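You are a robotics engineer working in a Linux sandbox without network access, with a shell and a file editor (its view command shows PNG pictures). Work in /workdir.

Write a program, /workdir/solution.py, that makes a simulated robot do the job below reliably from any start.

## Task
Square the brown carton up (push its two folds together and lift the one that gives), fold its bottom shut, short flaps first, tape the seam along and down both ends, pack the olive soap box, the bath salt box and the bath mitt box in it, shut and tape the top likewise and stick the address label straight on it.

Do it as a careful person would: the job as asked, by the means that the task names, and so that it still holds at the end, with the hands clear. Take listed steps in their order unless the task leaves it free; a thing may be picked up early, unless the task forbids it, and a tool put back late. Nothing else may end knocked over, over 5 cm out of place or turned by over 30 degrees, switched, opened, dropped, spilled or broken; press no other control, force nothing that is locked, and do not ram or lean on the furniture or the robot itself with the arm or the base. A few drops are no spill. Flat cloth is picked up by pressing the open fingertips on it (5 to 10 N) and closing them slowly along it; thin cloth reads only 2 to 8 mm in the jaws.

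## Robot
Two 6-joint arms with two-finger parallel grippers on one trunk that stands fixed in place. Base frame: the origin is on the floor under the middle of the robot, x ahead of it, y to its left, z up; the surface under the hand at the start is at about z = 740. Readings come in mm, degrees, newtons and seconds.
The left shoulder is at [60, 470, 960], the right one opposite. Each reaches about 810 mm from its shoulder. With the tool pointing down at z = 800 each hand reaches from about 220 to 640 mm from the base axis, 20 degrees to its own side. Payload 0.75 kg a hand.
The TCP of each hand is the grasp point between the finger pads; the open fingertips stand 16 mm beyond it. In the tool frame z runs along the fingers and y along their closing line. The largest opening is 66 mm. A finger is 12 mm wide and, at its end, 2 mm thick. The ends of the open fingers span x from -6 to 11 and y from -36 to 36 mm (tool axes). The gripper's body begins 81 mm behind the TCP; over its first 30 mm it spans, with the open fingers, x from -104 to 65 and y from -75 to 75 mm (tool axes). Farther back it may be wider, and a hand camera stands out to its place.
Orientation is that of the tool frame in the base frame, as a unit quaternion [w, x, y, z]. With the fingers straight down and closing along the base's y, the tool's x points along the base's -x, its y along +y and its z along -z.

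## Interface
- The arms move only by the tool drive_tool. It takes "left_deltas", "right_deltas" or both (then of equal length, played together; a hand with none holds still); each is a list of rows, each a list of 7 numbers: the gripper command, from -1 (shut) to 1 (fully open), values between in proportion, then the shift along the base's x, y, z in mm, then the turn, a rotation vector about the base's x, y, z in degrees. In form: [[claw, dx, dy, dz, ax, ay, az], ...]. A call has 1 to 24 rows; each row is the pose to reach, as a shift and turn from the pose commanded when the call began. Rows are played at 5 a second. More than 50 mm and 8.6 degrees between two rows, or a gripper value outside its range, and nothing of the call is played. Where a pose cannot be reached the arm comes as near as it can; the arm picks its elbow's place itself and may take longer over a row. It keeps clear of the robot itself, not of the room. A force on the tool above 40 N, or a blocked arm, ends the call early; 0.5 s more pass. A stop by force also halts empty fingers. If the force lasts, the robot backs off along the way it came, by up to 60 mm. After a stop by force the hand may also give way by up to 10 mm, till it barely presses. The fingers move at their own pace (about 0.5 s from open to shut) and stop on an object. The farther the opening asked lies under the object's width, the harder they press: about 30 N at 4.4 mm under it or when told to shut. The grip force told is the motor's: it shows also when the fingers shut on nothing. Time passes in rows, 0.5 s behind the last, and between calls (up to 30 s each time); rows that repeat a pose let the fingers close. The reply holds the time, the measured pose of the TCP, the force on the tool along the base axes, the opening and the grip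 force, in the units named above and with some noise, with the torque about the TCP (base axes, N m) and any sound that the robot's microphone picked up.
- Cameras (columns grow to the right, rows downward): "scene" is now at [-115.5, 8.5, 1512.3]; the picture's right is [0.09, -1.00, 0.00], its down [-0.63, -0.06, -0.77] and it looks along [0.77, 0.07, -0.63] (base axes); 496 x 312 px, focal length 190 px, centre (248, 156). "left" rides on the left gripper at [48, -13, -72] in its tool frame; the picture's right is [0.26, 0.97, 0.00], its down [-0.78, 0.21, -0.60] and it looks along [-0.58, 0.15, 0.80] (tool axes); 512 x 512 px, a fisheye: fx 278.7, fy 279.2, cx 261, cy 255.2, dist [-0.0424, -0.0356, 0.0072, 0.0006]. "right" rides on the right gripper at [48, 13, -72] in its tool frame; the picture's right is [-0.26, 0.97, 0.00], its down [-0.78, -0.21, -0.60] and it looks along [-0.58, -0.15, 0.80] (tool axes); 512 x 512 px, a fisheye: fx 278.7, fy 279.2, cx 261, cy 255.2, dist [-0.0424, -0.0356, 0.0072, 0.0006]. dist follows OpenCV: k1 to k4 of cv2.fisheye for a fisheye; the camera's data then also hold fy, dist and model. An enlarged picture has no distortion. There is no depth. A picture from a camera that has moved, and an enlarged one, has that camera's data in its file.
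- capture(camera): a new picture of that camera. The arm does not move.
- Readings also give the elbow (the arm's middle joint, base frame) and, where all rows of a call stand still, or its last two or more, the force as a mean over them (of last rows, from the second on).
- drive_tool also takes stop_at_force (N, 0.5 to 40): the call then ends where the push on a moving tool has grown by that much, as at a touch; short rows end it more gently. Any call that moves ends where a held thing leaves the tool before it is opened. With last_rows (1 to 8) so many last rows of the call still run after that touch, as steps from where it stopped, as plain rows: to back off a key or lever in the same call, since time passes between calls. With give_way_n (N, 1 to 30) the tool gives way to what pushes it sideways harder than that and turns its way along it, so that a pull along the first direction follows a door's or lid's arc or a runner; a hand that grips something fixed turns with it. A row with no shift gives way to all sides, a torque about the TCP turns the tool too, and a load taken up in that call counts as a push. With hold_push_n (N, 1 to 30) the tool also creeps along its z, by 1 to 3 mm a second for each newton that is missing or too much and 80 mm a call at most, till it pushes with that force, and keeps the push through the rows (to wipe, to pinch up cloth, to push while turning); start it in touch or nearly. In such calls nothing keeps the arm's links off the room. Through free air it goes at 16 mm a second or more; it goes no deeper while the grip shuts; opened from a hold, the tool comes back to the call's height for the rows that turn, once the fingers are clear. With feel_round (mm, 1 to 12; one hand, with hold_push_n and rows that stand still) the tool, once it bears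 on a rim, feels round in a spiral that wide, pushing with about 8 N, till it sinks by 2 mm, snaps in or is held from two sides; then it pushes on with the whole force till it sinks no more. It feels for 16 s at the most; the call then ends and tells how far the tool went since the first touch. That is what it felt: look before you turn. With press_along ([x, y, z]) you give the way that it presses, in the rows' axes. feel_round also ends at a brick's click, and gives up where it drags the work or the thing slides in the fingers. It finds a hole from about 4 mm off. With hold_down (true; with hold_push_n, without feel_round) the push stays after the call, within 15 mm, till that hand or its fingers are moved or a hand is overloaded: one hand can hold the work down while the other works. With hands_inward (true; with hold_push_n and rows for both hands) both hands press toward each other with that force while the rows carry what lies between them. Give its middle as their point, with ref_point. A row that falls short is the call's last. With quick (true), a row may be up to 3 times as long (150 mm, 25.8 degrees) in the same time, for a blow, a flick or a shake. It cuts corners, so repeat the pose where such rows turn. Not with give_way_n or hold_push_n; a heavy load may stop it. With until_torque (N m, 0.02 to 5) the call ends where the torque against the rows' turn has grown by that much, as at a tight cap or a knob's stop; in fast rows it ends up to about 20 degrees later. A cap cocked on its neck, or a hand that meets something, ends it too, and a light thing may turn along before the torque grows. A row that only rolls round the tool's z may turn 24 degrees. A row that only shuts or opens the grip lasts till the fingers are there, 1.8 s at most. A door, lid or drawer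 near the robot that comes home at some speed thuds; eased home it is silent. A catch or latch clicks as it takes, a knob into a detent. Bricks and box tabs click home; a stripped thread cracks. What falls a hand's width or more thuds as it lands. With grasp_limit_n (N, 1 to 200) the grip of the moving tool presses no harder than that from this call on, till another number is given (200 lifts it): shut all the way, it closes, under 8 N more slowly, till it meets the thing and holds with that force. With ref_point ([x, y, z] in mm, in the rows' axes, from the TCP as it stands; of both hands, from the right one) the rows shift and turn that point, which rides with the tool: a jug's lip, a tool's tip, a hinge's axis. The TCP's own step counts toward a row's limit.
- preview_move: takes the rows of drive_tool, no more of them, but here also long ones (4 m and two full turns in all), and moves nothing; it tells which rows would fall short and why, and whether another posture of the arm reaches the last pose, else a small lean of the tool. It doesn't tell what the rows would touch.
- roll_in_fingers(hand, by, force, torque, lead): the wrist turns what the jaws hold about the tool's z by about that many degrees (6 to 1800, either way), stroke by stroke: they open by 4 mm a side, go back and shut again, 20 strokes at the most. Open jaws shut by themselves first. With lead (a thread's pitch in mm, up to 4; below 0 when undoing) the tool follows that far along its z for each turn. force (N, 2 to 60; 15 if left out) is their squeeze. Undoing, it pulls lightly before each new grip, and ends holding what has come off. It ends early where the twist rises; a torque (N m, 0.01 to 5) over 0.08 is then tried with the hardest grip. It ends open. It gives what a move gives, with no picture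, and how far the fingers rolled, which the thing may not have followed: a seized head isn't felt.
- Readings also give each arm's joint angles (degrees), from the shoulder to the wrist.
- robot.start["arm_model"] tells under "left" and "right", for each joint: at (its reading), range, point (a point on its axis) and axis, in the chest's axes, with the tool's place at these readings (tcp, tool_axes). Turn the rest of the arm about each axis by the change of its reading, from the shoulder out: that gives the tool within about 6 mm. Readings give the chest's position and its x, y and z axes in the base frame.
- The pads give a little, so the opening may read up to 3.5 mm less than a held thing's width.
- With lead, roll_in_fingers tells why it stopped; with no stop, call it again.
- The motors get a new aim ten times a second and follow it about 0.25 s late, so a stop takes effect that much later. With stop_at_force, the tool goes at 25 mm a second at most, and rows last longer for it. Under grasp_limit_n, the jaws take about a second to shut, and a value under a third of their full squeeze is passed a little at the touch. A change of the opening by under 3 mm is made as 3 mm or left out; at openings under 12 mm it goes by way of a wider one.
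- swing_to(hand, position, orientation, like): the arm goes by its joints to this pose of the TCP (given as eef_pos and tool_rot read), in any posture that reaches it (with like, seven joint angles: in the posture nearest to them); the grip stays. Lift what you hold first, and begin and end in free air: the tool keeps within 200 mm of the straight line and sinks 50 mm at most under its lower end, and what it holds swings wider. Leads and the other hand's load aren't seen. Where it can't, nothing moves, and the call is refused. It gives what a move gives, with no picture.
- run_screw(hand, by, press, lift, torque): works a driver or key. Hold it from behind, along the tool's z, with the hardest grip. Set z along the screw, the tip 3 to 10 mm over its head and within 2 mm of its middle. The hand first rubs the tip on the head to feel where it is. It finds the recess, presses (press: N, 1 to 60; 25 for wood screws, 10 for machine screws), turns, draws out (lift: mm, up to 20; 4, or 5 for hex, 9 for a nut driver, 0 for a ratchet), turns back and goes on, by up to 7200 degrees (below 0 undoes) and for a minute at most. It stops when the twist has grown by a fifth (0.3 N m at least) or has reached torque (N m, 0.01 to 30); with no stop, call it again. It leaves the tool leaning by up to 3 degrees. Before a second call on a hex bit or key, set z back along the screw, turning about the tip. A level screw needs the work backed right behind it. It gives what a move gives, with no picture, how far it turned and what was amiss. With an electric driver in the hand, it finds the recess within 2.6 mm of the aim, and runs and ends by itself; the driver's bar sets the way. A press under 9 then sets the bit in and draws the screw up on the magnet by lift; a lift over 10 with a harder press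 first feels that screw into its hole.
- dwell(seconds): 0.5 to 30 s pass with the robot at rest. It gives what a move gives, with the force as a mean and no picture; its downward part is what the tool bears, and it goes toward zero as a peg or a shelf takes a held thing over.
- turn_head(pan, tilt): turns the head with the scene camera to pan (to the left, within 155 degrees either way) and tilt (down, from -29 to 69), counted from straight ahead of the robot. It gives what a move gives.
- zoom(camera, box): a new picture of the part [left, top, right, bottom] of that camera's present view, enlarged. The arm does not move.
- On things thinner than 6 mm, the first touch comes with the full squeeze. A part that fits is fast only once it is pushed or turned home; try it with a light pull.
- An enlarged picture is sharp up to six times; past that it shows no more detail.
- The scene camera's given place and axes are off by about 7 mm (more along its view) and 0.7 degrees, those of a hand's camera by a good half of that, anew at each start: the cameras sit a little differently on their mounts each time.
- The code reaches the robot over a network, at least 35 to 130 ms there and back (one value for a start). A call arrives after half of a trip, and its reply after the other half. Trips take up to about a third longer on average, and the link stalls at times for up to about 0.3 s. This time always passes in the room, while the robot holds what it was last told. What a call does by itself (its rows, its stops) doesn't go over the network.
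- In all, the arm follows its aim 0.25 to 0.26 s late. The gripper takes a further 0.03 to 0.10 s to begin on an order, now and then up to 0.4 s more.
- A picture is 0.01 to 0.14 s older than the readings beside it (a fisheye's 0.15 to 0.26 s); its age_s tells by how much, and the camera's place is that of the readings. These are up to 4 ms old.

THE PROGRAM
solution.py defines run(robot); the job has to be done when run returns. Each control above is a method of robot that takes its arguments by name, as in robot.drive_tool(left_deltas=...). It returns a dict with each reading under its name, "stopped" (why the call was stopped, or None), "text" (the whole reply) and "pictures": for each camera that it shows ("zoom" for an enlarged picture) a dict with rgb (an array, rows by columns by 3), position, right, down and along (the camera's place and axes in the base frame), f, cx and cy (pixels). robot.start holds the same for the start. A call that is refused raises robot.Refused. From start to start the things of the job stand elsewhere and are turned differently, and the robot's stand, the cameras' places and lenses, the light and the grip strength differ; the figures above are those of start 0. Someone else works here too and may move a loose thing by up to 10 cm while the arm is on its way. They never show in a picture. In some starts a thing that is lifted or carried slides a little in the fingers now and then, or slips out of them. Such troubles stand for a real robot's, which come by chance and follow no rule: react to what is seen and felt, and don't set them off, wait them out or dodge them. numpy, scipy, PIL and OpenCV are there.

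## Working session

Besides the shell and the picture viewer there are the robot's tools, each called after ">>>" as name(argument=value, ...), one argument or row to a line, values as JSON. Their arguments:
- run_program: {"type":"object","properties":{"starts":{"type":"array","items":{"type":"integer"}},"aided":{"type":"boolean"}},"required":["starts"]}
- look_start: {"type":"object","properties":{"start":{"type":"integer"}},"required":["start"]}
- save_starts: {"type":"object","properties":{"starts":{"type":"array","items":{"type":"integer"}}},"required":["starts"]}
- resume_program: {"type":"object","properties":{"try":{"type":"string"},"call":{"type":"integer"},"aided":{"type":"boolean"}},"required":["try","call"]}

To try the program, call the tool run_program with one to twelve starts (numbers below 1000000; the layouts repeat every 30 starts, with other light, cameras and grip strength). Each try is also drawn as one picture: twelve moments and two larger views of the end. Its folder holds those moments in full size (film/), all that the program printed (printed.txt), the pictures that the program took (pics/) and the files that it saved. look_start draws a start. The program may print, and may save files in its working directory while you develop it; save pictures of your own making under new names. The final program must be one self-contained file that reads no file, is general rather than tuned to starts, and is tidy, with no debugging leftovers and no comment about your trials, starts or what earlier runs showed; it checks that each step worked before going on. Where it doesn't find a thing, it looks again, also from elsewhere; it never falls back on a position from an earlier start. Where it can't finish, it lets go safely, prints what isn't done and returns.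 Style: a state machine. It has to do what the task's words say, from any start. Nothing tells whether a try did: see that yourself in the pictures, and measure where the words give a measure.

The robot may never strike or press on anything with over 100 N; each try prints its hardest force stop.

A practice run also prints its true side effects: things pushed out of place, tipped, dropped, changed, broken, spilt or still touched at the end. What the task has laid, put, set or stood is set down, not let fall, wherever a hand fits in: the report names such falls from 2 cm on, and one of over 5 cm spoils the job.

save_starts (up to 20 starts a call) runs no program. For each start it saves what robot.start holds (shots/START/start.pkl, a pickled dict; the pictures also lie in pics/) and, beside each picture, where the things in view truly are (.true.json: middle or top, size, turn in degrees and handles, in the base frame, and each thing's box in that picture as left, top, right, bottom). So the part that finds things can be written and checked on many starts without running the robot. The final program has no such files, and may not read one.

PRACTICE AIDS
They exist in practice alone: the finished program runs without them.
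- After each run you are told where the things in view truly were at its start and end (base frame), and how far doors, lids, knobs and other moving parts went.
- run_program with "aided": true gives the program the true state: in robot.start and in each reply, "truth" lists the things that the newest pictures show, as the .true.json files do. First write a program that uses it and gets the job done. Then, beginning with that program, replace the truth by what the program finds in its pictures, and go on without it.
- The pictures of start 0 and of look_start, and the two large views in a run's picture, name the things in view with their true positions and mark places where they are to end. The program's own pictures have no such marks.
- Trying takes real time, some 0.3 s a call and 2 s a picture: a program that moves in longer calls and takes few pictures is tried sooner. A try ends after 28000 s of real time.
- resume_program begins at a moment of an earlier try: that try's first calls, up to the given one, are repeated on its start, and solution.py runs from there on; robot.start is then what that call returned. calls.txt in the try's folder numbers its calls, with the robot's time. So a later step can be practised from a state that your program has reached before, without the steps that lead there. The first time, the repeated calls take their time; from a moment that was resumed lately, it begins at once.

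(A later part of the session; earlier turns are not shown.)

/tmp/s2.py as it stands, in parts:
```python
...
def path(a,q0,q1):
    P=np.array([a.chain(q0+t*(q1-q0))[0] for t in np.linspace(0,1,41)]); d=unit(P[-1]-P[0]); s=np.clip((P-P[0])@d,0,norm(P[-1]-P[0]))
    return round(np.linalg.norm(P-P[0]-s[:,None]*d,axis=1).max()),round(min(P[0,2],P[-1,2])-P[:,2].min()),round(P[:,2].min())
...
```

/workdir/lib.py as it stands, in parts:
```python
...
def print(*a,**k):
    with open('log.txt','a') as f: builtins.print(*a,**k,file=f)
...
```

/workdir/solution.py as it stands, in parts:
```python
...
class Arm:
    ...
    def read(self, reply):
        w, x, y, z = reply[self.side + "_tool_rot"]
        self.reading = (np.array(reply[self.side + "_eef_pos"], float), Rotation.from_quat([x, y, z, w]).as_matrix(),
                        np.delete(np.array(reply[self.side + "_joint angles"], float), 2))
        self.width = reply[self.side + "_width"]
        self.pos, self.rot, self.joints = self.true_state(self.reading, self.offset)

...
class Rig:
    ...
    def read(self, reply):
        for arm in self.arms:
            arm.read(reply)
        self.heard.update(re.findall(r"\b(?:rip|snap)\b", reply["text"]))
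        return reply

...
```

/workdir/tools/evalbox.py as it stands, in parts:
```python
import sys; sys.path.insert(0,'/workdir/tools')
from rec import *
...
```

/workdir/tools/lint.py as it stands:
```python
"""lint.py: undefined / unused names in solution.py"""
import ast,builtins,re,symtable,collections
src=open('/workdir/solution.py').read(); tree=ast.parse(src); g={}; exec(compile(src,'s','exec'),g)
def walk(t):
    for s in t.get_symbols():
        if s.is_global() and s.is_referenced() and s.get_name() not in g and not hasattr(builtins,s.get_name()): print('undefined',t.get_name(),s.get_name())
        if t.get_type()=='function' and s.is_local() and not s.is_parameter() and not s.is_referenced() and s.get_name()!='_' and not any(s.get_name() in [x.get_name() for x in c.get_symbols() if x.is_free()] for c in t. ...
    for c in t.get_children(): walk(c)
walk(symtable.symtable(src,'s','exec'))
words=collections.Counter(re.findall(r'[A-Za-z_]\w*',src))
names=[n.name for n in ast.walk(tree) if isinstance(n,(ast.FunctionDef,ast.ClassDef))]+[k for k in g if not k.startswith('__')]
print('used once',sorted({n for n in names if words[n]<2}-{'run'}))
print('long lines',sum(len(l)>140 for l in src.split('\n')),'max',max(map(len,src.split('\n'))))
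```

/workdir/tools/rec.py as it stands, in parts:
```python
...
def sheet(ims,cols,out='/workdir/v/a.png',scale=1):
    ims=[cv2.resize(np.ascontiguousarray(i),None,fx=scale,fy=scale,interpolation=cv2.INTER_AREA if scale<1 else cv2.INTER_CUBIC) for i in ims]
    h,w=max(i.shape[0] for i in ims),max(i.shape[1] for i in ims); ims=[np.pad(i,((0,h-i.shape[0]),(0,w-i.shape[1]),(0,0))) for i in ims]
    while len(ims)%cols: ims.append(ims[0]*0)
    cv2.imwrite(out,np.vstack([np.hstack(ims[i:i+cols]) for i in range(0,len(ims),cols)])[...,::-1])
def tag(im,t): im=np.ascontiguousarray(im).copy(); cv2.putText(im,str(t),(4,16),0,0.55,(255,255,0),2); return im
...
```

>>> run_program(
  starts=[725054,209993,631628,335557,973460,929274,832894,546861,931753,276585],
)

```text
start 725054: the program ran to its end; ended at 1018 s after 561 calls; force stops 0; side effects: none; picture: runs/105_start725054/film.png
truly, at the start (base frame, mm): brown carton middle [399.0, 88.0, 742.0], turned -86.0 degrees; olive soap box middle [389.0, 418.0, 776.0], turned -180.0 degrees; brown carton inside top [357.0, 85.0, 813.0], turned -86.0 degrees; bath salt box middle [349.0, 340.0, 781.0], turned -180.0 degrees; bath mitt box middle [384.0, 262.0, 779.0], turned -180.0 degrees; address label middle [406.0, -430.0, 815.0], turned -78.0 degrees; brown carton back bottom flap middle [325.0, -57.0, 751.0], turned to 0.0 degrees (shut 90.0, open 0.0); gift board middle [369.0, 340.0, 744.0], turned -180.0 degrees; brown carton back wall middle [409.0, -51.0, 751.0], turned to 178.0 degrees (shut 90.0, open 0.0); brown carton back top flap middle [493.0, -45.0, 751.0], turned to 0.0 degrees (shut 90.0, open 0.0); brown carton front bottom flap middle [316.0, 82.0, 742.0], turned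 to 0.0 degrees (shut 90.0, open 0.0); red tape gun middle [426.0, -241.0, 769.0], turned 10.0 degrees; brown carton left wall middle [397.0, 118.0, 748.0], turned to 2.0 degrees (shut 90.0, open 0.0); brown carton left top flap middle [477.0, 124.0, 748.0], turned to 0.0 degrees (shut 90.0, open 0.0); brown carton left bottom flap middle [317.0, 113.0, 748.0], turned to 0.0 degrees (shut 90.0, open 0.0); brown carton front top flap middle [483.0, 94.0, 742.0], turned to 0.0 degrees (shut 90.0, open 0.0)
truly, at the end (base frame, mm): brown carton middle [325.0, -45.0, 790.0], turned 152.0 degrees; olive soap box middle [352.0, 12.0, 771.0], turned 63.0 degrees; brown carton inside top [359.0, 19.0, 748.0], turned 152.0 degrees; bath salt box middle [404.0, -30.0, 780.0], turned 60.0 degrees; bath mitt box middle [310.0, 37.0, 778.0], turned 62.0 degrees; address label middle [352.0, -20.0, 840.0], turned -118.0 degrees; label feeder middle [443.0, -421.0, 777.0], turned -78.0 degrees
truly, parts that move: brown carton back bottom flap turns from 90 (shut) to 0 (open) degrees: 0 at the start, -88.4 to 90.4 on the way, 90 at the end; brown carton back wall turns from 90 (shut) to 0 (open) degrees: 178 at the start, 45 to 178 on the way, 91.3 at the end; brown carton back top flap turns from 90 (shut) to 0 (open) degrees: 0 at the start, -1.5 to 90.4 on the way, 90.3 at the end; brown carton front bottom flap turns from 90 (shut) to 0 (open) degrees: 0 at the start, -1 to 90.8 on the way, 90 at the end; brown carton left wall turns from 90 (shut) to 0 (open) degrees: 2 at the start, 2 to 135 on the way, 88.7 at the end; brown carton left top flap turns from 90 (shut) to 0 (open) degrees: 0 at the start, -2.7 to 107.6 on the way, 89.9 at the end; brown carton left bottom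 flap turns from 90 (shut) to 0 (open) degrees: 0 at the start, 0 to 123 on the way, 89.7 at the end; brown carton front top flap turns from 90 (shut) to 0 (open) degrees: 0 at the start, -1.6 to 90.7 on the way, 90.3 at the end

start 209993: the program ran to its end; ended at 1003 s after 566 calls; force stops 0; side effects: none; picture: runs/105_start209993/film.png
truly, at the start (base frame, mm): brown carton middle [453.0, 92.0, 742.0], turned -92.0 degrees; olive soap box middle [582.0, 370.0, 776.0], turned 118.0 degrees; brown carton inside top [411.0, 94.0, 813.0], turned -92.0 degrees; bath salt box middle [494.0, 369.0, 781.0], turned 118.0 degrees; bath mitt box middle [442.0, 301.0, 779.0], turned 118.0 degrees; address label middle [428.0, -436.0, 815.0], turned -76.0 degrees; brown carton back bottom flap middle [365.0, -45.0, 751.0], turned to 0.0 degrees (shut 90.0, open 0.0); brown carton back wall middle [449.0, -48.0, 751.0], turned to 178.0 degrees (shut 90.0, open 0.0); red tape gun middle [429.0, -237.0, 769.0], turned 4.0 degrees; brown carton front bottom flap middle [370.0, 95.0, 742.0], turned to 0.0 degrees (shut 90.0, open 0.0); brown carton back top flap middle [533.0, -50.0, 751.0], turned to 0.0 degrees (shut 90.0, open 0.0); brown carton left bottom flap middle [374.0, 125.0, 748.0], turned to 0.0 degrees (shut 90.0, open 0.0); brown carton left wall middle [454.0, 122.0, 748.0], turned to 2.0 degrees (shut 90.0, open 0.0); gift board middle [503.0, 351.0, 744.0], turned 118.0 degrees; brown carton left top flap middle [534.0, 120.0, 748.0], turned to 0.0 degrees (shut 90.0, open 0.0); label feeder middle [465.0, -426.0, 777.0], turned -76.0 degrees
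truly, at the end (base frame, mm): brown carton middle [329.0, -40.0, 790.0], turned 152.0 degrees; olive soap box middle [357.0, 16.0, 771.0], turned 62.0 degrees; brown carton inside top [363.0, 23.0, 748.0], turned 152.0 degrees; bath salt box middle [409.0, -25.0, 780.0], turned 62.0 degrees; bath mitt box middle [317.0, 41.0, 778.0], turned 63.0 degrees; address label middle [357.0, -15.0, 840.0], turned -118.0 degrees; label feeder middle [465.0, -426.0, 777.0], turned -76.0 degrees
truly, parts that move: brown carton back bottom flap turns from 90 (shut) to 0 (open) degrees: 0 at the start, -82.7 to 90.4 on the way, 90 at the end; brown carton back wall turns from 90 (shut) to 0 (open) degrees: 178 at the start, 45 to 178 on the way, 90.6 at the end; brown carton front bottom flap turns from 90 (shut) to 0 (open) degrees: 0 at the start, -1.3 to 90.7 on the way, 90 at the end; brown carton back top flap turns from 90 (shut) to 0 (open) degrees: 0 at the start, -1.5 to 90.4 on the way, 90.3 at the end; brown carton left bottom flap turns from 90 (shut) to 0 (open) degrees: 0 at the start, 0 to 122.3 on the way, 89.7 at the end; brown carton left wall turns from 90 (shut) to 0 (open) degrees: 2 at the start, 2 to 135 on the way, 89.4 at the end; brown carton left top flap turns from 90 (shut) to 0 (open) degrees: 0 at the start, -2.5 to 107.9 on the way, 89.9 at the end; brown carton front top flap turns from 90 (shut) to 0 (open) degrees: 0 at the start, -1.9 to 90.7 on the way, 90.3 at the end

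start 631628: the program ran to its end; ended at 967 s after 565 calls; force stops 0; side effects: none; picture: runs/105_start631628/film.png
truly, at the start (base frame, mm): olive soap box middle [567.0, 255.0, 776.0], turned 110.0 degrees; brown carton inside top [475.0, -2.0, 813.0], turned -108.0 degrees; bath salt box middle [480.0, 266.0, 781.0], turned 110.0 degrees; bath mitt box middle [419.0, 206.0, 779.0], turned 110.0 degrees; address label middle [525.0, -557.0, 815.0], turned -70.0 degrees; brown carton back bottom flap middle [392.0, -122.0, 751.0], turned to 0.0 degrees (shut 90.0, open 0.0); brown carton back wall middle [472.0, -148.0, 751.0], turned to 178.0 degrees (shut 90.0, open 0.0); gift board middle [487.0, 247.0, 744.0], turned 110.0 degrees; brown carton back top flap middle [551.0, -174.0, 751.0], turned to 0.0 degrees (shut 90.0, open 0.0); brown carton front bottom flap middle [435.0, 11.0, 742.0], turned to 0.0 degrees (shut 90.0, open 0.0); brown carton left bottom flap middle [448.0, 38.0, 748.0], turned to 0.0 degrees (shut 90.0, open 0.0); brown carton left wall middle [524.0, 14.0, 748.0], turned to 2.0 degrees (shut 90.0, open 0.0); brown carton front top flap middle [594.0, -41.0, 742.0], turned to 0.0 degrees (shut 90.0, open 0.0); red tape gun middle [489.0, -354.0, 769.0], turned -11.0 degrees; brown carton left top flap middle [600.0, -11.0, 748.0], turned to 0.0 degrees (shut 90.0, open 0.0)
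truly, at the end (base frame, mm): brown carton middle [348.0, -64.0, 790.0], turned 150.0 degrees; olive soap box middle [377.0, -11.0, 771.0], turned 62.0 degrees; brown carton inside top [384.0, -1.0, 748.0], turned 150.0 degrees; bath salt box middle [431.0, -55.0, 780.0], turned 61.0 degrees; bath mitt box middle [337.0, 15.0, 778.0], turned 61.0 degrees; address label middle [357.0, -23.0, 840.0], turned -120.0 degrees
truly, parts that move: brown carton back bottom flap turns from 90 (shut) to 0 (open) degrees: 0 at the start, -82.5 to 90.4 on the way, 90 at the end; brown carton back wall turns from 90 (shut) to 0 (open) degrees: 178 at the start, 45 to 178 on the way, 89.3 at the end; brown carton back top flap turns from 90 (shut) to 0 (open) degrees: 0 at the start, -1.5 to 90.4 on the way, 90.3 at the end; brown carton front bottom flap turns from 90 (shut) to 0 (open) degrees: 0 at the start, -1.4 to 90.5 on the way, 90 at the end; brown carton left bottom flap turns from 90 (shut) to 0 (open) degrees: 0 at the start, 0 to 123 on the way, 89.7 at the end; brown carton left wall turns from 90 (shut) to 0 (open) degrees: 2 at the start, 2 to 135 on the way, 90.7 at the end; brown carton front top flap turns from 90 (shut) to 0 (open) degrees: 0 at the start, -0.7 to 90.9 on the way, 90.3 at the end; brown carton left top flap turns from 90 (shut) to 0 (open) degrees: 0 at the start, 0 to 107.6 on the way, 89.9 at the end

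start 335557: the program ran to its end; ended at 1014 s after 564 calls; force stops 0; side effects: none; picture: runs/105_start335557/film.png
truly, at the start (base frame, mm): olive soap box middle [377.0, 542.0, 776.0], turned -126.0 degrees; brown carton inside top [438.0, 144.0, 813.0], turned -90.0 degrees; bath salt box middle [416.0, 464.0, 781.0], turned -126.0 degrees; bath mitt box middle [499.0, 446.0, 779.0], turned -126.0 degrees; address label middle [435.0, -373.0, 815.0], turned -91.0 degrees; brown carton back bottom flap middle [395.0, 5.0, 751.0], turned to 0.0 degrees (shut 90.0, open 0.0); brown carton back wall middle [479.0, 4.0, 751.0], turned to 178.0 degrees (shut 90.0, open 0.0); brown carton front bottom flap middle [396.0, 145.0, 742.0], turned to 0.0 degrees (shut 90.0, open 0.0); brown carton left bottom flap middle [400.0, 175.0, 748.0], turned to 0.0 degrees (shut 90.0, open 0.0); brown carton back top flap middle [563.0, 4.0, 751.0], turned to 0.0 degrees (shut 90.0, open 0.0); brown carton left wall middle [480.0, 174.0, 748.0], turned to 2.0 degrees (shut 90.0, open 0.0); red tape gun middle [497.0, -172.0, 769.0], turned -4.0 degrees; gift board middle [428.0, 480.0, 744.0], turned -126.0 degrees; brown carton front top flap middle [564.0, 144.0, 742.0], turned to 0.0 degrees (shut 90.0, open 0.0); brown carton left top flap middle [560.0, 174.0, 748.0], turned to 0.0 degrees (shut 90.0, open 0.0); label feeder middle [473.0, -374.0, 777.0], turned -91.0 degrees
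truly, at the end (base frame, mm): brown carton middle [332.0, -35.0, 790.0], turned 152.0 degrees; olive soap box middle [355.0, 16.0, 771.0], turned 63.0 degrees; brown carton inside top [366.0, 28.0, 748.0], turned 152.0 degrees; bath salt box middle [409.0, -20.0, 780.0], turned 63.0 degrees; bath mitt box middle [312.0, 46.0, 778.0], turned 64.0 degrees; address label middle [360.0, -14.0, 840.0], turned -120.0 degrees; gift board middle [428.0, 480.0, 744.0], turned -126.0 degrees
truly, parts that move: brown carton back bottom flap turns from 90 (shut) to 0 (open) degrees: 0 at the start, -71.4 to 90.4 on the way, 90 at the end; brown carton back wall turns from 90 (shut) to 0 (open) degrees: 178 at the start, 45 to 178 on the way, 91.3 at the end; brown carton front bottom flap turns from 90 (shut) to 0 (open) degrees: 0 at the start, -1.4 to 90.7 on the way, 90 at the end; brown carton left bottom flap turns from 90 (shut) to 0 (open) degrees: 0 at the start, 0 to 122.6 on the way, 89.7 at the end; brown carton back top flap turns from 90 (shut) to 0 (open) degrees: 0 at the start, -0.6 to 90.4 on the way, 90.3 at the end; brown carton left wall turns from 90 (shut) to 0 (open) degrees: 2 at the start, 2 to 135 on the way, 88.7 at the end; brown carton front top flap turns from 90 (shut) to 0 (open) degrees: 0 at the start, -1 to 90.7 on the way, 90.3 at the end; brown carton left top flap turns from 90 (shut) to 0 (open) degrees: 0 at the start, -2.3 to 107.3 on the way, 90 at the end

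start 973460: the program ran to its end; ended at 1113 s after 636 calls; force stops 0; side effects: none; picture: runs/105_start973460/film.png
truly, at the start (base frame, mm): brown carton middle [404.0, 79.0, 742.0], turned -71.0 degrees; olive soap box middle [467.0, 272.0, 776.0], turned -14.0 degrees; brown carton inside top [364.0, 66.0, 814.0], turned -71.0 degrees; bath salt box middle [525.0, 338.0, 781.0], turned -14.0 degrees; bath mitt box middle [510.0, 422.0, 779.0], turned -14.0 degrees; address label middle [429.0, -452.0, 815.0], turned -120.0 degrees; brown carton back bottom flap middle [371.0, -80.0, 751.0], turned to 0.0 degrees (shut 90.0, open 0.0); brown carton back wall middle [450.0, -53.0, 751.0], turned to 178.0 degrees (shut 90.0, open 0.0); brown carton front bottom flap middle [325.0, 52.0, 742.0], turned to -0.0 degrees (shut 90.0, open 0.0); brown carton left bottom flap middle [318.0, 81.0, 748.0], turned to 0.0 degrees (shut 90.0, open 0.0); brown carton left wall middle [394.0, 108.0, 748.0], turned to 2.0 degrees (shut 90.0, open 0.0); brown carton back top flap middle [529.0, -25.0, 751.0], turned to 0.0 degrees (shut 90.0, open 0.0); brown carton front top flap middle [483.0, 107.0, 742.0], turned to -0.0 degrees (shut 90.0, open 0.0); brown carton left top flap middle [469.0, 134.0, 748.0], turned to 0.0 degrees (shut 90.0, open 0.0); red tape gun middle [464.0, -269.0, 769.0], turned 1.0 degrees; gift board middle [505.0, 343.0, 744.0], turned -14.0 degrees
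truly, at the end (base frame, mm): brown carton middle [331.0, -40.0, 790.0], turned 152.0 degrees; olive soap box middle [358.0, 12.0, 771.0], turned -118.0 degrees; brown carton inside top [365.0, 23.0, 748.0], turned 152.0 degrees; bath salt box middle [409.0, -24.0, 780.0], turned -115.0 degrees; bath mitt box middle [315.0, 43.0, 778.0], turned -118.0 degrees; address label middle [362.0, -19.0, 840.0], turned -122.0 degrees; label feeder middle [462.0, -471.0, 777.0], turned -120.0 degrees
truly, parts that move: brown carton back bottom flap turns from 90 (shut) to 0 (open) degrees: 0 at the start, -94.4 to 90.4 on the way, 90 at the end; brown carton back wall turns from 90 (shut) to 0 (open) degrees: 178 at the start, 45 to 178 on the way, 91.5 at the end; brown carton front bottom flap turns from 90 (shut) to 0 (open) degrees: -0 at the start, -1.5 to 90.7 on the way, 90 at the end; brown carton left bottom flap turns from 90 (shut) to 0 (open) degrees: 0 at the start, 0 to 121.3 on the way, 89.7 at the end; brown carton left wall turns from 90 (shut) to 0 (open) degrees: 2 at the start, 2 to 135 on the way, 88.5 at the end; brown carton back top flap turns from 90 (shut) to 0 (open) degrees: 0 at the start, -1 to 90.4 on the way, 90.3 at the end; brown carton front top flap turns from 90 (shut) to 0 (open) degrees: -0 at the start, -1.4 to 90.7 on the way, 90.2 at the end; brown carton left top flap turns from 90 (shut) to 0 (open) degrees: 0 at the start, -2.3 to 107.3 on the way, 89.9 at the end

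start 929274: the program ran to its end; ended at 1237 s after 719 calls; force stops 0; side effects: none; picture: runs/105_start929274/film.png
truly, at the start (base frame, mm): olive soap box middle [650.0, 460.0, 776.0], turned 102.0 degrees; brown carton inside top [473.0, 196.0, 813.0], turned -135.0 degrees; bath salt box middle [565.0, 483.0, 781.0], turned 102.0 degrees; bath mitt box middle [496.0, 433.0, 779.0], turned 102.0 degrees; address label middle [517.0, -326.0, 815.0], turned -109.0 degrees; brown carton back wall middle [404.0, 67.0, 751.0], turned to 178.0 degrees (shut 90.0, open 0.0); brown carton back top flap middle [464.0, 8.0, 751.0], turned to 0.0 degrees (shut 90.0, open 0.0); brown carton back bottom flap middle [345.0, 126.0, 751.0], turned to 0.0 degrees (shut 90.0, open 0.0); red tape gun middle [494.0, -141.0, 769.0], turned 7.0 degrees; brown carton front top flap middle [563.0, 108.0, 742.0], turned to 0.0 degrees (shut 90.0, open 0.0); gift board middle [569.0, 464.0, 744.0], turned 102.0 degrees; brown carton left bottom flap middle [467.0, 244.0, 748.0], turned to 0.0 degrees (shut 90.0, open 0.0); brown carton front bottom flap middle [443.0, 226.0, 742.0], turned to 0.0 degrees (shut 90.0, open 0.0); brown carton left wall middle [524.0, 188.0, 748.0], turned to 2.0 degrees (shut 90.0, open 0.0); brown carton left top flap middle [581.0, 132.0, 748.0], turned to 0.0 degrees (shut 90.0, open 0.0); label feeder middle [553.0, -338.0, 777.0], turned -109.0 degrees
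truly, at the end (base frame, mm): brown carton middle [363.0, -20.0, 790.0], turned 153.0 degrees; olive soap box middle [400.0, 61.0, 771.0], turned 65.0 degrees; brown carton inside top [396.0, 44.0, 748.0], turned 153.0 degrees; bath salt box middle [437.0, -6.0, 780.0], turned 63.0 degrees; bath mitt box middle [347.0, 61.0, 778.0], turned 63.0 degrees; address label middle [358.0, 17.0, 840.0], turned -122.0 degrees
truly, parts that move: brown carton back wall turns from 90 (shut) to 0 (open) degrees: 178 at the start, 45 to 178 on the way, 90.6 at the end; brown carton back top flap turns from 90 (shut) to 0 (open) degrees: 0 at the start, -0.4 to 90.4 on the way, 90.3 at the end; brown carton back bottom flap turns from 90 (shut) to 0 (open) degrees: 0 at the start, -76.9 to 90.4 on the way, 90 at the end; brown carton front top flap turns from 90 (shut) to 0 (open) degrees: 0 at the start, -1.5 to 90.8 on the way, 90.1 at the end; brown carton left bottom flap turns from 90 (shut) to 0 (open) degrees: 0 at the start, 0 to 122 on the way, 89.7 at the end; brown carton front bottom flap turns from 90 (shut) to 0 (open) degrees: 0 at the start, -1.5 to 90.9 on the way, 90 at the end; brown carton left wall turns from 90 (shut) to 0 (open) degrees: 2 at the start, 2 to 135 on the way, 89.4 at the end; brown carton left top flap turns from 90 (shut) to 0 (open) degrees: 0 at the start, -2.3 to 104 on the way, 89.9 at the end

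start 832894: the program ran to its end; ended at 1004 s after 590 calls; force stops 0; side effects: none; picture: runs/105_start832894/film.png
truly, at the start (base frame, mm): brown carton middle [388.0, 116.0, 742.0], turned -79.0 degrees; olive soap box middle [460.0, 409.0, 776.0], turned -14.0 degrees; brown carton inside top [347.0, 108.0, 813.0], turned -79.0 degrees; bath salt box middle [518.0, 474.0, 781.0], turned -14.0 degrees; bath mitt box middle [503.0, 559.0, 779.0], turned -14.0 degrees; address label middle [424.0, -371.0, 815.0], turned -83.0 degrees; brown carton back bottom flap middle [333.0, -37.0, 751.0], turned to 0.0 degrees (shut 90.0, open 0.0); brown carton back wall middle [416.0, -21.0, 751.0], turned to 178.0 degrees (shut 90.0, open 0.0); brown carton front bottom flap middle [306.0, 100.0, 742.0], turned to 0.0 degrees (shut 90.0, open 0.0); brown carton left bottom flap middle [304.0, 130.0, 748.0], turned to 0.0 degrees (shut 90.0, open 0.0); brown carton left wall middle [382.0, 146.0, 748.0], turned to 2.0 degrees (shut 90.0, open 0.0); brown carton back top flap middle [498.0, -4.0, 751.0], turned to 0.0 degrees (shut 90.0, open 0.0); brown carton front top flap middle [470.0, 133.0, 742.0], turned to 0.0 degrees (shut 90.0, open 0.0); brown carton left top flap middle [461.0, 161.0, 748.0], turned to 0.0 degrees (shut 90.0, open 0.0); red tape gun middle [483.0, -173.0, 769.0], turned 3.0 degrees; gift board middle [498.0, 479.0, 744.0], turned -14.0 degrees
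truly, at the end (base frame, mm): brown carton middle [332.0, -40.0, 790.0], turned 151.0 degrees; olive soap box middle [356.0, 13.0, 771.0], turned -119.0 degrees; brown carton inside top [367.0, 22.0, 748.0], turned 151.0 degrees; bath salt box middle [409.0, -21.0, 780.0], turned -119.0 degrees; bath mitt box middle [315.0, 39.0, 778.0], turned -118.0 degrees; address label middle [361.0, -17.0, 840.0], turned -121.0 degrees
truly, parts that move: brown carton back bottom flap turns from 90 (shut) to 0 (open) degrees: 0 at the start, -71.3 to 90.4 on the way, 90 at the end; brown carton back wall turns from 90 (shut) to 0 (open) degrees: 178 at the start, 45 to 178 on the way, 91.3 at the end; brown carton front bottom flap turns from 90 (shut) to 0 (open) degrees: 0 at the start, -0.9 to 90.5 on the way, 90 at the end; brown carton left bottom flap turns from 90 (shut) to 0 (open) degrees: 0 at the start, 0 to 123.3 on the way, 89.7 at the end; brown carton left wall turns from 90 (shut) to 0 (open) degrees: 2 at the start, 2 to 135 on the way, 88.7 at the end; brown carton back top flap turns from 90 (shut) to 0 (open) degrees: 0 at the start, -0.9 to 90.3 on the way, 90.3 at the end; brown carton front top flap turns from 90 (shut) to 0 (open) degrees: 0 at the start, -1.4 to 90.7 on the way, 90.3 at the end; brown carton left top flap turns from 90 (shut) to 0 (open) degrees: 0 at the start, -1.8 to 106.7 on the way, 89.9 at the end

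start 546861: the program ran to its end; ended at 1010 s after 589 calls; force stops 0; side effects: none; picture: runs/105_start546861/film.png
truly, at the start (base frame, mm): olive soap box middle [364.0, 586.0, 776.0], turned -113.0 degrees; brown carton inside top [396.0, 256.0, 813.0], turned -128.0 degrees; bath salt box middle [421.0, 519.0, 781.0], turned -113.0 degrees; bath mitt box middle [506.0, 521.0, 779.0], turned -113.0 degrees; address label middle [383.0, -322.0, 815.0], turned -90.0 degrees; brown carton right wall middle [325.0, 96.0, 744.0], turned to 2.0 degrees (shut 90.0, open 0.0); brown carton back wall middle [344.0, 120.0, 751.0], turned to 178.0 degrees (shut 90.0, open 0.0); brown carton back top flap middle [410.0, 69.0, 751.0], turned to 0.0 degrees (shut 90.0, open 0.0); brown carton right bottom flap middle [262.0, 145.0, 744.0], turned to -0.0 degrees (shut 90.0, open 0.0); brown carton back bottom flap middle [277.0, 171.0, 751.0], turned to 0.0 degrees (shut 90.0, open 0.0); gift board middle [428.0, 537.0, 744.0], turned -113.0 degrees; brown carton left bottom flap middle [384.0, 303.0, 748.0], turned to 0.0 degrees (shut 90.0, open 0.0); brown carton front bottom flap middle [363.0, 282.0, 742.0], turned to 0.0 degrees (shut 90.0, open 0.0); red tape gun middle [447.0, -149.0, 769.0], turned -4.0 degrees; brown carton left wall middle [447.0, 255.0, 748.0], turned to 2.0 degrees (shut 90.0, open 0.0); brown carton front top flap middle [496.0, 180.0, 742.0], turned to 0.0 degrees (shut 90.0, open 0.0)
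truly, at the end (base frame, mm): brown carton middle [337.0, -14.0, 790.0], turned 154.0 degrees; olive soap box middle [359.0, 39.0, 771.0], turned 66.0 degrees; brown carton inside top [368.0, 51.0, 748.0], turned 154.0 degrees; bath salt box middle [412.0, 6.0, 780.0], turned 65.0 degrees; bath mitt box middle [318.0, 67.0, 778.0], turned 66.0 degrees; address label middle [369.0, 8.0, 841.0], turned -118.0 degrees; gift board middle [428.0, 537.0, 744.0], turned -113.0 degrees
truly, parts that move: brown carton right wall turns from 90 (shut) to 0 (open) degrees: 2 at the start, 2 to 135 on the way, 89 at the end; brown carton back wall turns from 90 (shut) to 0 (open) degrees: 178 at the start, 45 to 178 on the way, 91 at the end; brown carton back top flap turns from 90 (shut) to 0 (open) degrees: 0 at the start, -1.5 to 90.3 on the way, 90.3 at the end; brown carton right bottom flap turns from 90 (shut) to 0 (open) degrees: -0 at the start, -0.1 to 112.4 on the way, 89.7 at the end; brown carton back bottom flap turns from 90 (shut) to 0 (open) degrees: 0 at the start, -80.8 to 90.4 on the way, 90 at the end; brown carton left bottom flap turns from 90 (shut) to 0 (open) degrees: 0 at the start, 0 to 125.5 on the way, 89.7 at the end; brown carton front bottom flap turns from 90 (shut) to 0 (open) degrees: 0 at the start, -1.1 to 90.6 on the way, 90 at the end; brown carton left wall turns from 90 (shut) to 0 (open) degrees: 2 at the start, 2 to 135 on the way, 89 at the end

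start 931753: the program ran to its end; ended at 1015 s after 587 calls; force stops 0; side effects: none; picture: runs/105_start931753/film.png
truly, at the start (base frame, mm): brown carton middle [436.0, 119.0, 742.0], turned -77.0 degrees; olive soap box middle [477.0, 324.0, 776.0], turned -14.0 degrees; brown carton inside top [395.0, 110.0, 813.0], turned -77.0 degrees; bath salt box middle [535.0, 390.0, 781.0], turned -14.0 degrees; bath mitt box middle [520.0, 474.0, 779.0], turned -14.0 degrees; address label middle [424.0, -429.0, 815.0], turned -87.0 degrees; brown carton back bottom flap middle [386.0, -36.0, 751.0], turned to 0.0 degrees (shut 90.0, open 0.0); brown carton back wall middle [468.0, -17.0, 751.0], turned to 178.0 degrees (shut 90.0, open 0.0); brown carton front bottom flap middle [354.0, 100.0, 742.0], turned to 0.0 degrees (shut 90.0, open 0.0); brown carton left bottom flap middle [351.0, 131.0, 748.0], turned to 0.0 degrees (shut 90.0, open 0.0); gift board middle [516.0, 395.0, 744.0], turned -14.0 degrees; brown carton left wall middle [429.0, 149.0, 748.0], turned to 2.0 degrees (shut 90.0, open 0.0); brown carton back top flap middle [550.0, 2.0, 751.0], turned to 0.0 degrees (shut 90.0, open 0.0); red tape gun middle [444.0, -223.0, 769.0], turned 3.0 degrees; brown carton front top flap middle [518.0, 139.0, 742.0], turned to 0.0 degrees (shut 90.0, open 0.0); brown carton left top flap middle [507.0, 167.0, 748.0], turned to 0.0 degrees (shut 90.0, open 0.0)
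truly, at the end (base frame, mm): brown carton middle [334.0, -43.0, 790.0], turned 152.0 degrees; olive soap box middle [360.0, 8.0, 771.0], turned -117.0 degrees; brown carton inside top [368.0, 20.0, 748.0], turned 152.0 degrees; bath salt box middle [415.0, -29.0, 780.0], turned -118.0 degrees; bath mitt box middle [321.0, 34.0, 778.0], turned -117.0 degrees; address label middle [365.0, -17.0, 840.0], turned -118.0 degrees; label feeder middle [462.0, -427.0, 777.0], turned -87.0 degrees
truly, parts that move: brown carton back bottom flap turns from 90 (shut) to 0 (open) degrees: 0 at the start, -103.9 to 90.4 on the way, 90 at the end; brown carton back wall turns from 90 (shut) to 0 (open) degrees: 178 at the start, 45 to 178 on the way, 90.6 at the end; brown carton front bottom flap turns from 90 (shut) to 0 (open) degrees: 0 at the start, -0.7 to 90.7 on the way, 90 at the end; brown carton left bottom flap turns from 90 (shut) to 0 (open) degrees: 0 at the start, 0 to 124.4 on the way, 89.7 at the end; brown carton left wall turns from 90 (shut) to 0 (open) degrees: 2 at the start, 2 to 135 on the way, 89.4 at the end; brown carton back top flap turns from 90 (shut) to 0 (open) degrees: 0 at the start, -1.6 to 90.3 on the way, 90.3 at the end; brown carton front top flap turns from 90 (shut) to 0 (open) degrees: 0 at the start, -1.7 to 90.9 on the way, 90.3 at the end; brown carton left top flap turns from 90 (shut) to 0 (open) degrees: 0 at the start, -2.8 to 107.9 on the way, 89.9 at the end

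start 276585: the program ran to its end; ended at 958 s after 556 calls; force stops 0; side effects: none; picture: runs/105_start276585/film.png
truly, at the start (base frame, mm): brown carton middle [393.0, 48.0, 742.0], turned -119.0 degrees; olive soap box middle [317.0, 273.0, 776.0], turned -29.0 degrees; brown carton inside top [356.0, 69.0, 813.0], turned -119.0 degrees; bath salt box middle [390.0, 322.0, 781.0], turned -29.0 degrees; bath mitt box middle [398.0, 407.0, 779.0], turned -29.0 degrees; address label middle [373.0, -498.0, 815.0], turned -74.0 degrees; brown carton back wall middle [324.0, -73.0, 751.0], turned to 178.0 degrees (shut 90.0, open 0.0); brown carton back top flap middle [397.0, -115.0, 751.0], turned to 0.0 degrees (shut 90.0, open 0.0); brown carton back bottom flap middle [251.0, -32.0, 751.0], turned to 0.0 degrees (shut 90.0, open 0.0); gift board middle [373.0, 332.0, 744.0], turned -29.0 degrees; brown carton front top flap middle [466.0, 7.0, 742.0], turned to 0.0 degrees (shut 90.0, open 0.0); brown carton left wall middle [408.0, 75.0, 748.0], turned to 2.0 degrees (shut 90.0, open 0.0); brown carton left top flap middle [477.0, 35.0, 748.0], turned to 0.0 degrees (shut 90.0, open 0.0); brown carton front bottom flap middle [320.0, 90.0, 742.0], turned to 0.0 degrees (shut 90.0, open 0.0); brown carton left bottom flap middle [338.0, 114.0, 748.0], turned to 0.0 degrees (shut 90.0, open 0.0); red tape gun middle [432.0, -284.0, 769.0], turned -8.0 degrees
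truly, at the end (base frame, mm): brown carton middle [328.0, -39.0, 790.0], turned 152.0 degrees; olive soap box middle [354.0, 11.0, 771.0], turned -117.0 degrees; brown carton inside top [361.0, 24.0, 748.0], turned 152.0 degrees; bath salt box middle [409.0, -25.0, 780.0], turned -116.0 degrees; bath mitt box middle [313.0, 38.0, 778.0], turned -117.0 degrees; address label middle [367.0, -21.0, 840.0], turned -117.0 degrees; label feeder middle [410.0, -488.0, 777.0], turned -74.0 degrees
truly, parts that move: brown carton back wall turns from 90 (shut) to 0 (open) degrees: 178 at the start, 45 to 178 on the way, 90.3 at the end; brown carton back top flap turns from 90 (shut) to 0 (open) degrees: 0 at the start, -1 to 90.4 on the way, 90.3 at the end; brown carton back bottom flap turns from 90 (shut) to 0 (open) degrees: 0 at the start, -89.4 to 90.4 on the way, 90 at the end; brown carton front top flap turns from 90 (shut) to 0 (open) degrees: 0 at the start, -1.3 to 90.9 on the way, 90.3 at the end; brown carton left wall turns from 90 (shut) to 0 (open) degrees: 2 at the start, 2 to 135 on the way, 89.7 at the end; brown carton left top flap turns from 90 (shut) to 0 (open) degrees: 0 at the start, -2.5 to 108.2 on the way, 89.9 at the end; brown carton front bottom flap turns from 90 (shut) to 0 (open) degrees: 0 at the start, -1.4 to 90.7 on the way, 90 at the end; brown carton left bottom flap turns from 90 (shut) to 0 (open) degrees: 0 at the start, 0 to 125.2 on the way, 89.7 at the end
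```

```bash
cd /workdir; md5sum solution.py v/solution_105.py
cat > tools/ends.py <<'E'
"""ends.py RUN: printed output, last picture of each try -> v/a.png"""
import sys,glob,os; sys.path.insert(0,'/workdir/tools')
from rec import *
ims=[]
for d in sorted(glob.glob(f'/workdir/runs/{sys.argv[1]}_start*')):
    s=d.split('start')[1]; p=d+'/printed.txt'; print(s,int(s)%30,open(p).read().strip().replace('\n',' | ')[:600] if os.path.exists(p) else '(nothing printed)')
    f=max(glob.glob(d+'/pics/*_zoom.png'),key=lambda p:int(p.split('/')[-1].split('_')[0])); ims.append(tag(cv2.imread(f)[...,::-1],s))
sheet(ims,3,scale=0.9)
E
python3 tools/ends.py 105
```

```text
0fbc0b6060a3e49963c215b3f1ddea81  solution.py
0fbc0b6060a3e49963c215b3f1ddea81  v/solution_105.py
209993 23 
276585 15 
335557 7 
546861 21 
631628 8 
725054 14 
832894 4 
929274 24 
931753 13 
973460 20 
```

View /workdir/v/a.png

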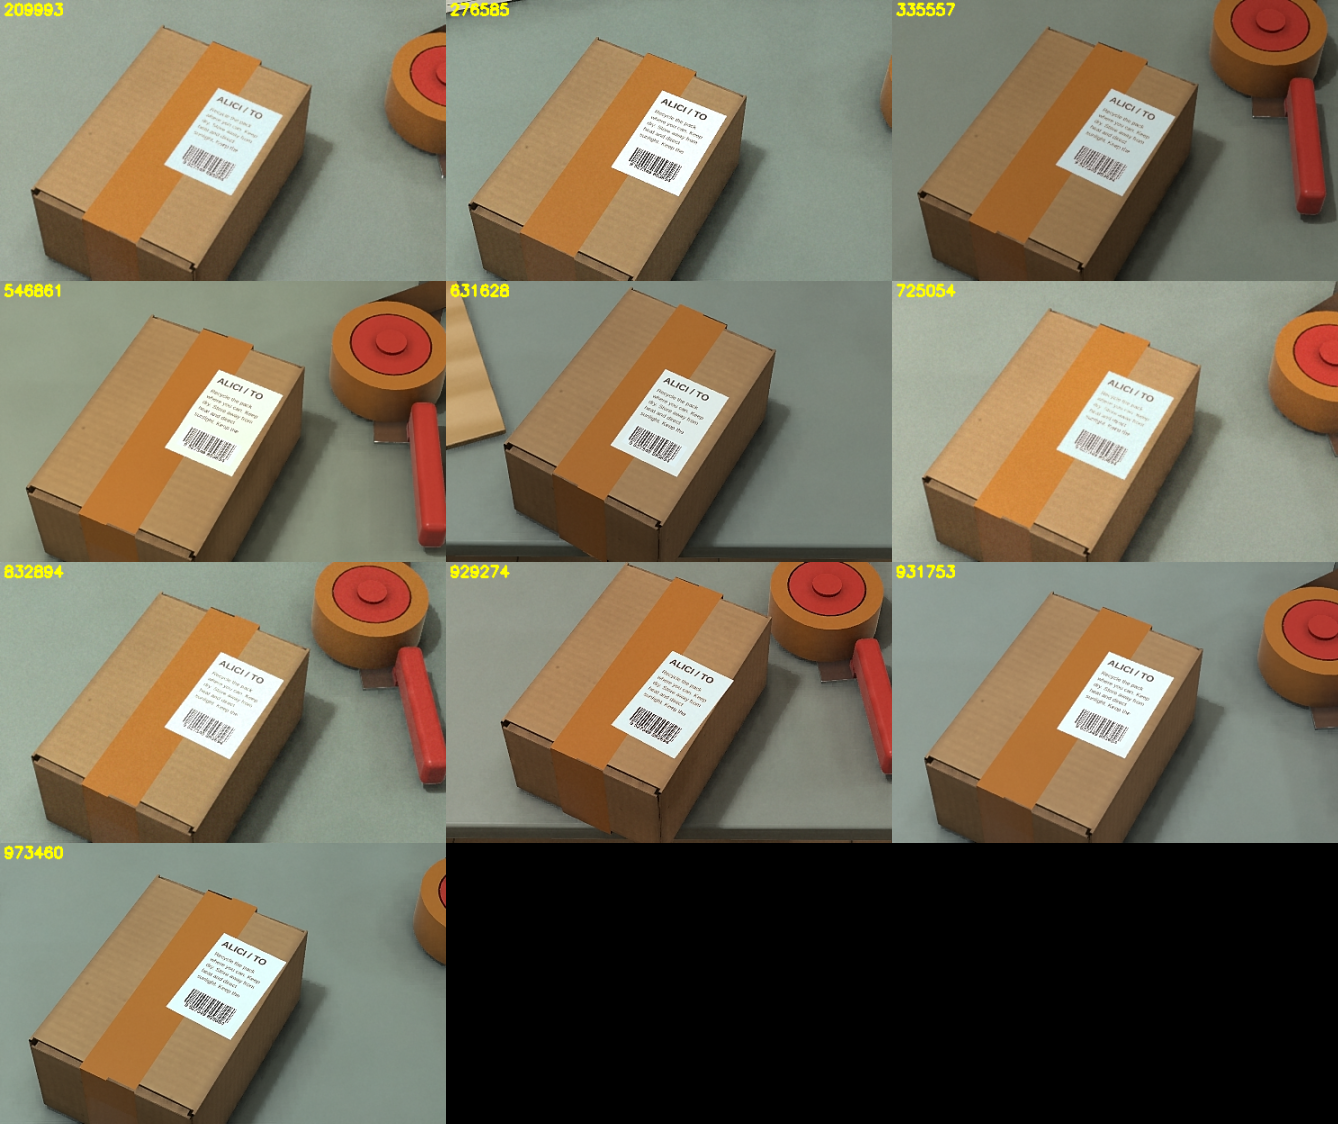

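```bash
cd /workdir && md5sum solution.py v/solution_105.py && wc -l solution.py && python3 -m py_compile solution.py && echo compiled && python3 tools/lint.py 2>&1 | tail -20; grep -nE "open\(|pickle|truth|imwrite|np\.load|np\.save|import " solution.py | head -30; ls -d runs/105_*
```

```text
0fbc0b6060a3e49963c215b3f1ddea81  solution.py
0fbc0b6060a3e49963c215b3f1ddea81  v/solution_105.py
2419 solution.py
compiled
unused local review_turn spot
unused local review_turn direction
unused local slide_flat spot
unused local slide_flat drop
unused local slide_flat pull
unused local genexpr tilt
unused local genexpr roll
unused local genexpr aside
unused local genexpr tilt
unused local short_fold inward
unused local hand_over before
unused local genexpr shift
unused local genexpr sideways
unused local genexpr delay
unused local roller_at roller
unused local take_label laying
unused local genexpr route
unused local genexpr rot
used once ['__post_init__']
long lines 0 max 140
5:import itertools
6:import math
7:import re
8:from collections import Counter
9:from contextlib import suppress
10:from dataclasses import dataclass, field, replace
11:from functools import cached_property
13:import cv2
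14:import numpy as np
15:from scipy.optimize import least_squares
16:from scipy.spatial.transform import Rotation
270:        The robot keeps its hands off itself by its readings, so there has to be room by these as well as in truth.
runs/105_start209993
runs/105_start276585
runs/105_start335557
runs/105_start546861
runs/105_start631628
runs/105_start725054
runs/105_start832894
runs/105_start929274
runs/105_start931753
runs/105_start973460
```

```bash
cd /workdir && grep -niE "start [0-9]|trial|earlier run|debug|TODO|run [0-9]|layout" solution.py | head -20; echo ---; sed -n 1,60p solution.py; echo ---; tail -70 solution.py
```

```text
955:                for trial in (best + move, best - move) if move is not None else (2 * best - origin,):
956:                    value = score(trial)
958:                        best, top = trial, value
---
"""Squares a flat carton, tapes its bottom, packs three boxes, tapes its top and labels it.

Millimetres, degrees and newtons throughout, in the robot's base frame.
"""
import itertools
import math
import re
from collections import Counter
from contextlib import suppress
from dataclasses import dataclass, field, replace
from functools import cached_property

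import cv2
import numpy as np
from scipy.optimize import least_squares
from scipy.spatial.transform import Rotation

# ---------------------------------------------------------------- geometry

EX, EY, EZ = np.eye(3)
LEFT, RIGHT = "left", "right"


class Trouble(Exception):
    """A step cannot be done as things stand."""


def vec(*values):
    return np.array(values, float)


def norm(v):
    return float(np.linalg.norm(v))


def unit(v):
    return np.asarray(v, float) / norm(v)


def sin(angle):
    return math.sin(math.radians(angle))


def cos(angle):
    return math.cos(math.radians(angle))


def heading(angle):
    return vec(cos(angle), sin(angle), 0)


def bearing(v):
    return math.degrees(math.atan2(v[1], v[0]))


def wrap(angle, period=360.0):
    return (angle + period / 2) % period - period / 2


def turn_by(rotvec):
---
        before, pinch, *off = taking(grasp)
        rig.swing(right, replace(before, pos=before.pos + 70 * EZ), sign)
        rig.go(right, before)
        rig.settle(right, tolerance=1.5)
        if norm(self.eye.label(least_share=0.4).middle - label.middle) > 8:
            raise Trouble("the label is not where it was")
        rig.go(right, pinch, step=8)
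        rig.settle(right, tolerance=1.5)
        rig.grip(right, SHUT)
        rig.go(right, *off[:2], step=6)
        rig.go(right, *off[2:], step=16)
        if self.eye.still_shows(label):
            raise Trouble("the label has not come with the fingers")
        self.review = "lay_label"
        return "lay_label"

    def lay_label(self):
        rig, right = self.rig, self.right
        self.carton = self.eye.carton(self.carton)
        place = self.label_place()
        laid = place.pinched(self.label_grasp)
        rig.swing(right, replace(laid, pos=laid.pos + 90 * EZ), self.label_sign)
        rig.settle(right, tolerance=1.5)
        self.confirm_carton()
        self.held, self.review = ("label", [right]), "smooth_label"
        rig.go(right, Aim(laid.pos + 45 * EZ + 8 * place.along), step=8)
        rig.go(right, Aim(laid.pos + 25 * EZ + 3 * place.along), Aim(laid.pos + 6 * EZ), step=4)
        return "press_label"

    def press_label(self):
        """The left hand pins the far end while the right one lets go."""
        rig, left, right = self.rig, self.left, self.right
        place, (above, on) = self.label_place(), self.label_pin(right.planned)
        self.arrive(left, above, 50)
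        rig.go(left, on, step=6, pause=1)
        rig.grip(right, jaws(10))
        self.held = None
        rig.shift(right, -25 * place.along + 3 * EZ, step=3)
        rig.shift(right, 70 * EZ)
        rig.go(left, replace(above, load=NO_LOAD))
        self.stand_back(self.carton)
        return "smooth_label"

    def smooth_label(self):
        """Dab the label down where it has come to lie."""
        rig, right = self.rig, self.right
        place = self.eye.stuck_label(self.label_place())
        spots = [place.middle + along * place.along for along in (-36, -12, 12, 36)]
        closing = np.cross(EZ, place.along)
        dabs = choose(right, ([tip_at(spot + height * EZ, rot, -force * EZ, jaws(30))
                               for spot in spots for height, force in ((14, 0), (1, 7), (14, 0))]
                              for tilt, roll in ((0, 0), (0, 180), (6, 0)) for rot in [rolled(tool_leaning(closing, tilt), roll)]))
        self.arrive(right, dabs[0], 60)
        rig.go(right, *dabs, step=7)
        self.withdraw(right, 50, 30)
        self.stand_back(self.carton)
        return "check_label"

    def check_label(self):
        place = self.label_place()
        askew = wrap(bearing(self.eye.stuck_label(place).along) - bearing(place.along), 180)
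        if abs(askew) < 8:
            self.tick("stick the label on")
        return "give_up" if self.doubtful + self.to_do else None


def run(robot):
    job = Job(robot)
    while job.state:
        job.step()
```

```bash
cd /workdir && ls runs/105_start929274 | head; head -5 runs/105_start929274/calls.txt | cut -c1-220; for d in runs/105_*; do echo "$d $(wc -l < $d/calls.txt) calls; stops: $(grep -ciE 'stopp|left the|leaves|slip|thud|refus' $d/calls.txt)"; done; sed -n 1,40p tools/rec.py
```

```text
calls.txt
film
film.png
pics
printed.txt
solution.py
1 1.8 s swing_to
2 4.5 s swing_to
3 5.7 s turn_head
4 5.7 s capture
5 7.8 s swing_to
runs/105_start209993 565 calls; stops: 0
runs/105_start276585 555 calls; stops: 0
runs/105_start335557 561 calls; stops: 0
runs/105_start546861 589 calls; stops: 0
runs/105_start631628 564 calls; stops: 0
runs/105_start725054 560 calls; stops: 0
runs/105_start832894 589 calls; stops: 0
runs/105_start929274 719 calls; stops: 0
runs/105_start931753 586 calls; stops: 0
runs/105_start973460 636 calls; stops: 0
"""rec.py: load records of a run"""
import sys,pickle,glob; sys.path.insert(0,'/workdir')
from dev import *
import builtins; print=builtins.print
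def recs(run):
    o=[]
    with open(f'/workdir/runs/{run}/rec.pkl','rb') as f:
        while True:
            try: o.append(pickle.load(f)); o[-1].setdefault('front',EDGE[int(run.split('start')[1])%30])
            except EOFError: return o
def pic(r): return Picture(r['camera'].corrected(r['error']),r['rgb'],r['col'],r.get('front',100))
def sheet(ims,cols,out='/workdir/v/a.png',scale=1):
    ims=[cv2.resize(np.ascontiguousarray(i),None,fx=scale,fy=scale,interpolation=cv2.INTER_AREA if scale<1 else cv2.INTER_CUBIC) for i in ims]
    h,w=max(i.shape[0] for i in ims),max(i.shape[1] for i in ims); ims=[np.pad(i,((0,h-i.shape[0]),(0,w-i.shape[1]),(0,0))) for i in ims]
    while len(ims)%cols: ims.append(ims[0]*0)
    cv2.imwrite(out,np.vstack([np.hstack(ims[i:i+cols]) for i in range(0,len(ims),cols)])[...,::-1])
def tag(im,t): im=np.ascontiguousarray(im).copy(); cv2.putText(im,str(t),(4,16),0,0.55,(255,255,0),2); return im
def draw(im,cam,faces,col=(0,255,0)):
    for f in faces: cv2.polylines(im,[np.round(16*cam.project(f)).astype(np.int32)],True,col,1,cv2.LINE_AA,4)
    return im
_C={}
def at(run,call):
    if run not in _C: _C[run]=recs(run)
    return min(_C[run][::-1],key=lambda r:abs(r['call']-call))
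def shots(run,*pairs,cols=3,scale=0.9,crop=(slice(None),slice(None))): sheet([tag(at(f'{run}_start{s}',c)['rgb'][crop],f'{s}@{c}') for s,c in pairs],cols,scale=scale)
def files(run,*nums,cols=4,scale=0.66,crop=(slice(None),slice(None))):
    ims=[]
    for n in nums:
        s,n=n if isinstance(n,tuple) else ('',n)
        ims.append(tag(cv2.imread(glob.glob(f'/workdir/runs/{run}{s}/pics/{n:03d}_*.png')[0])[...,::-1][crop],f'{s} {n}'))
    sheet(ims,cols,scale=scale)
```

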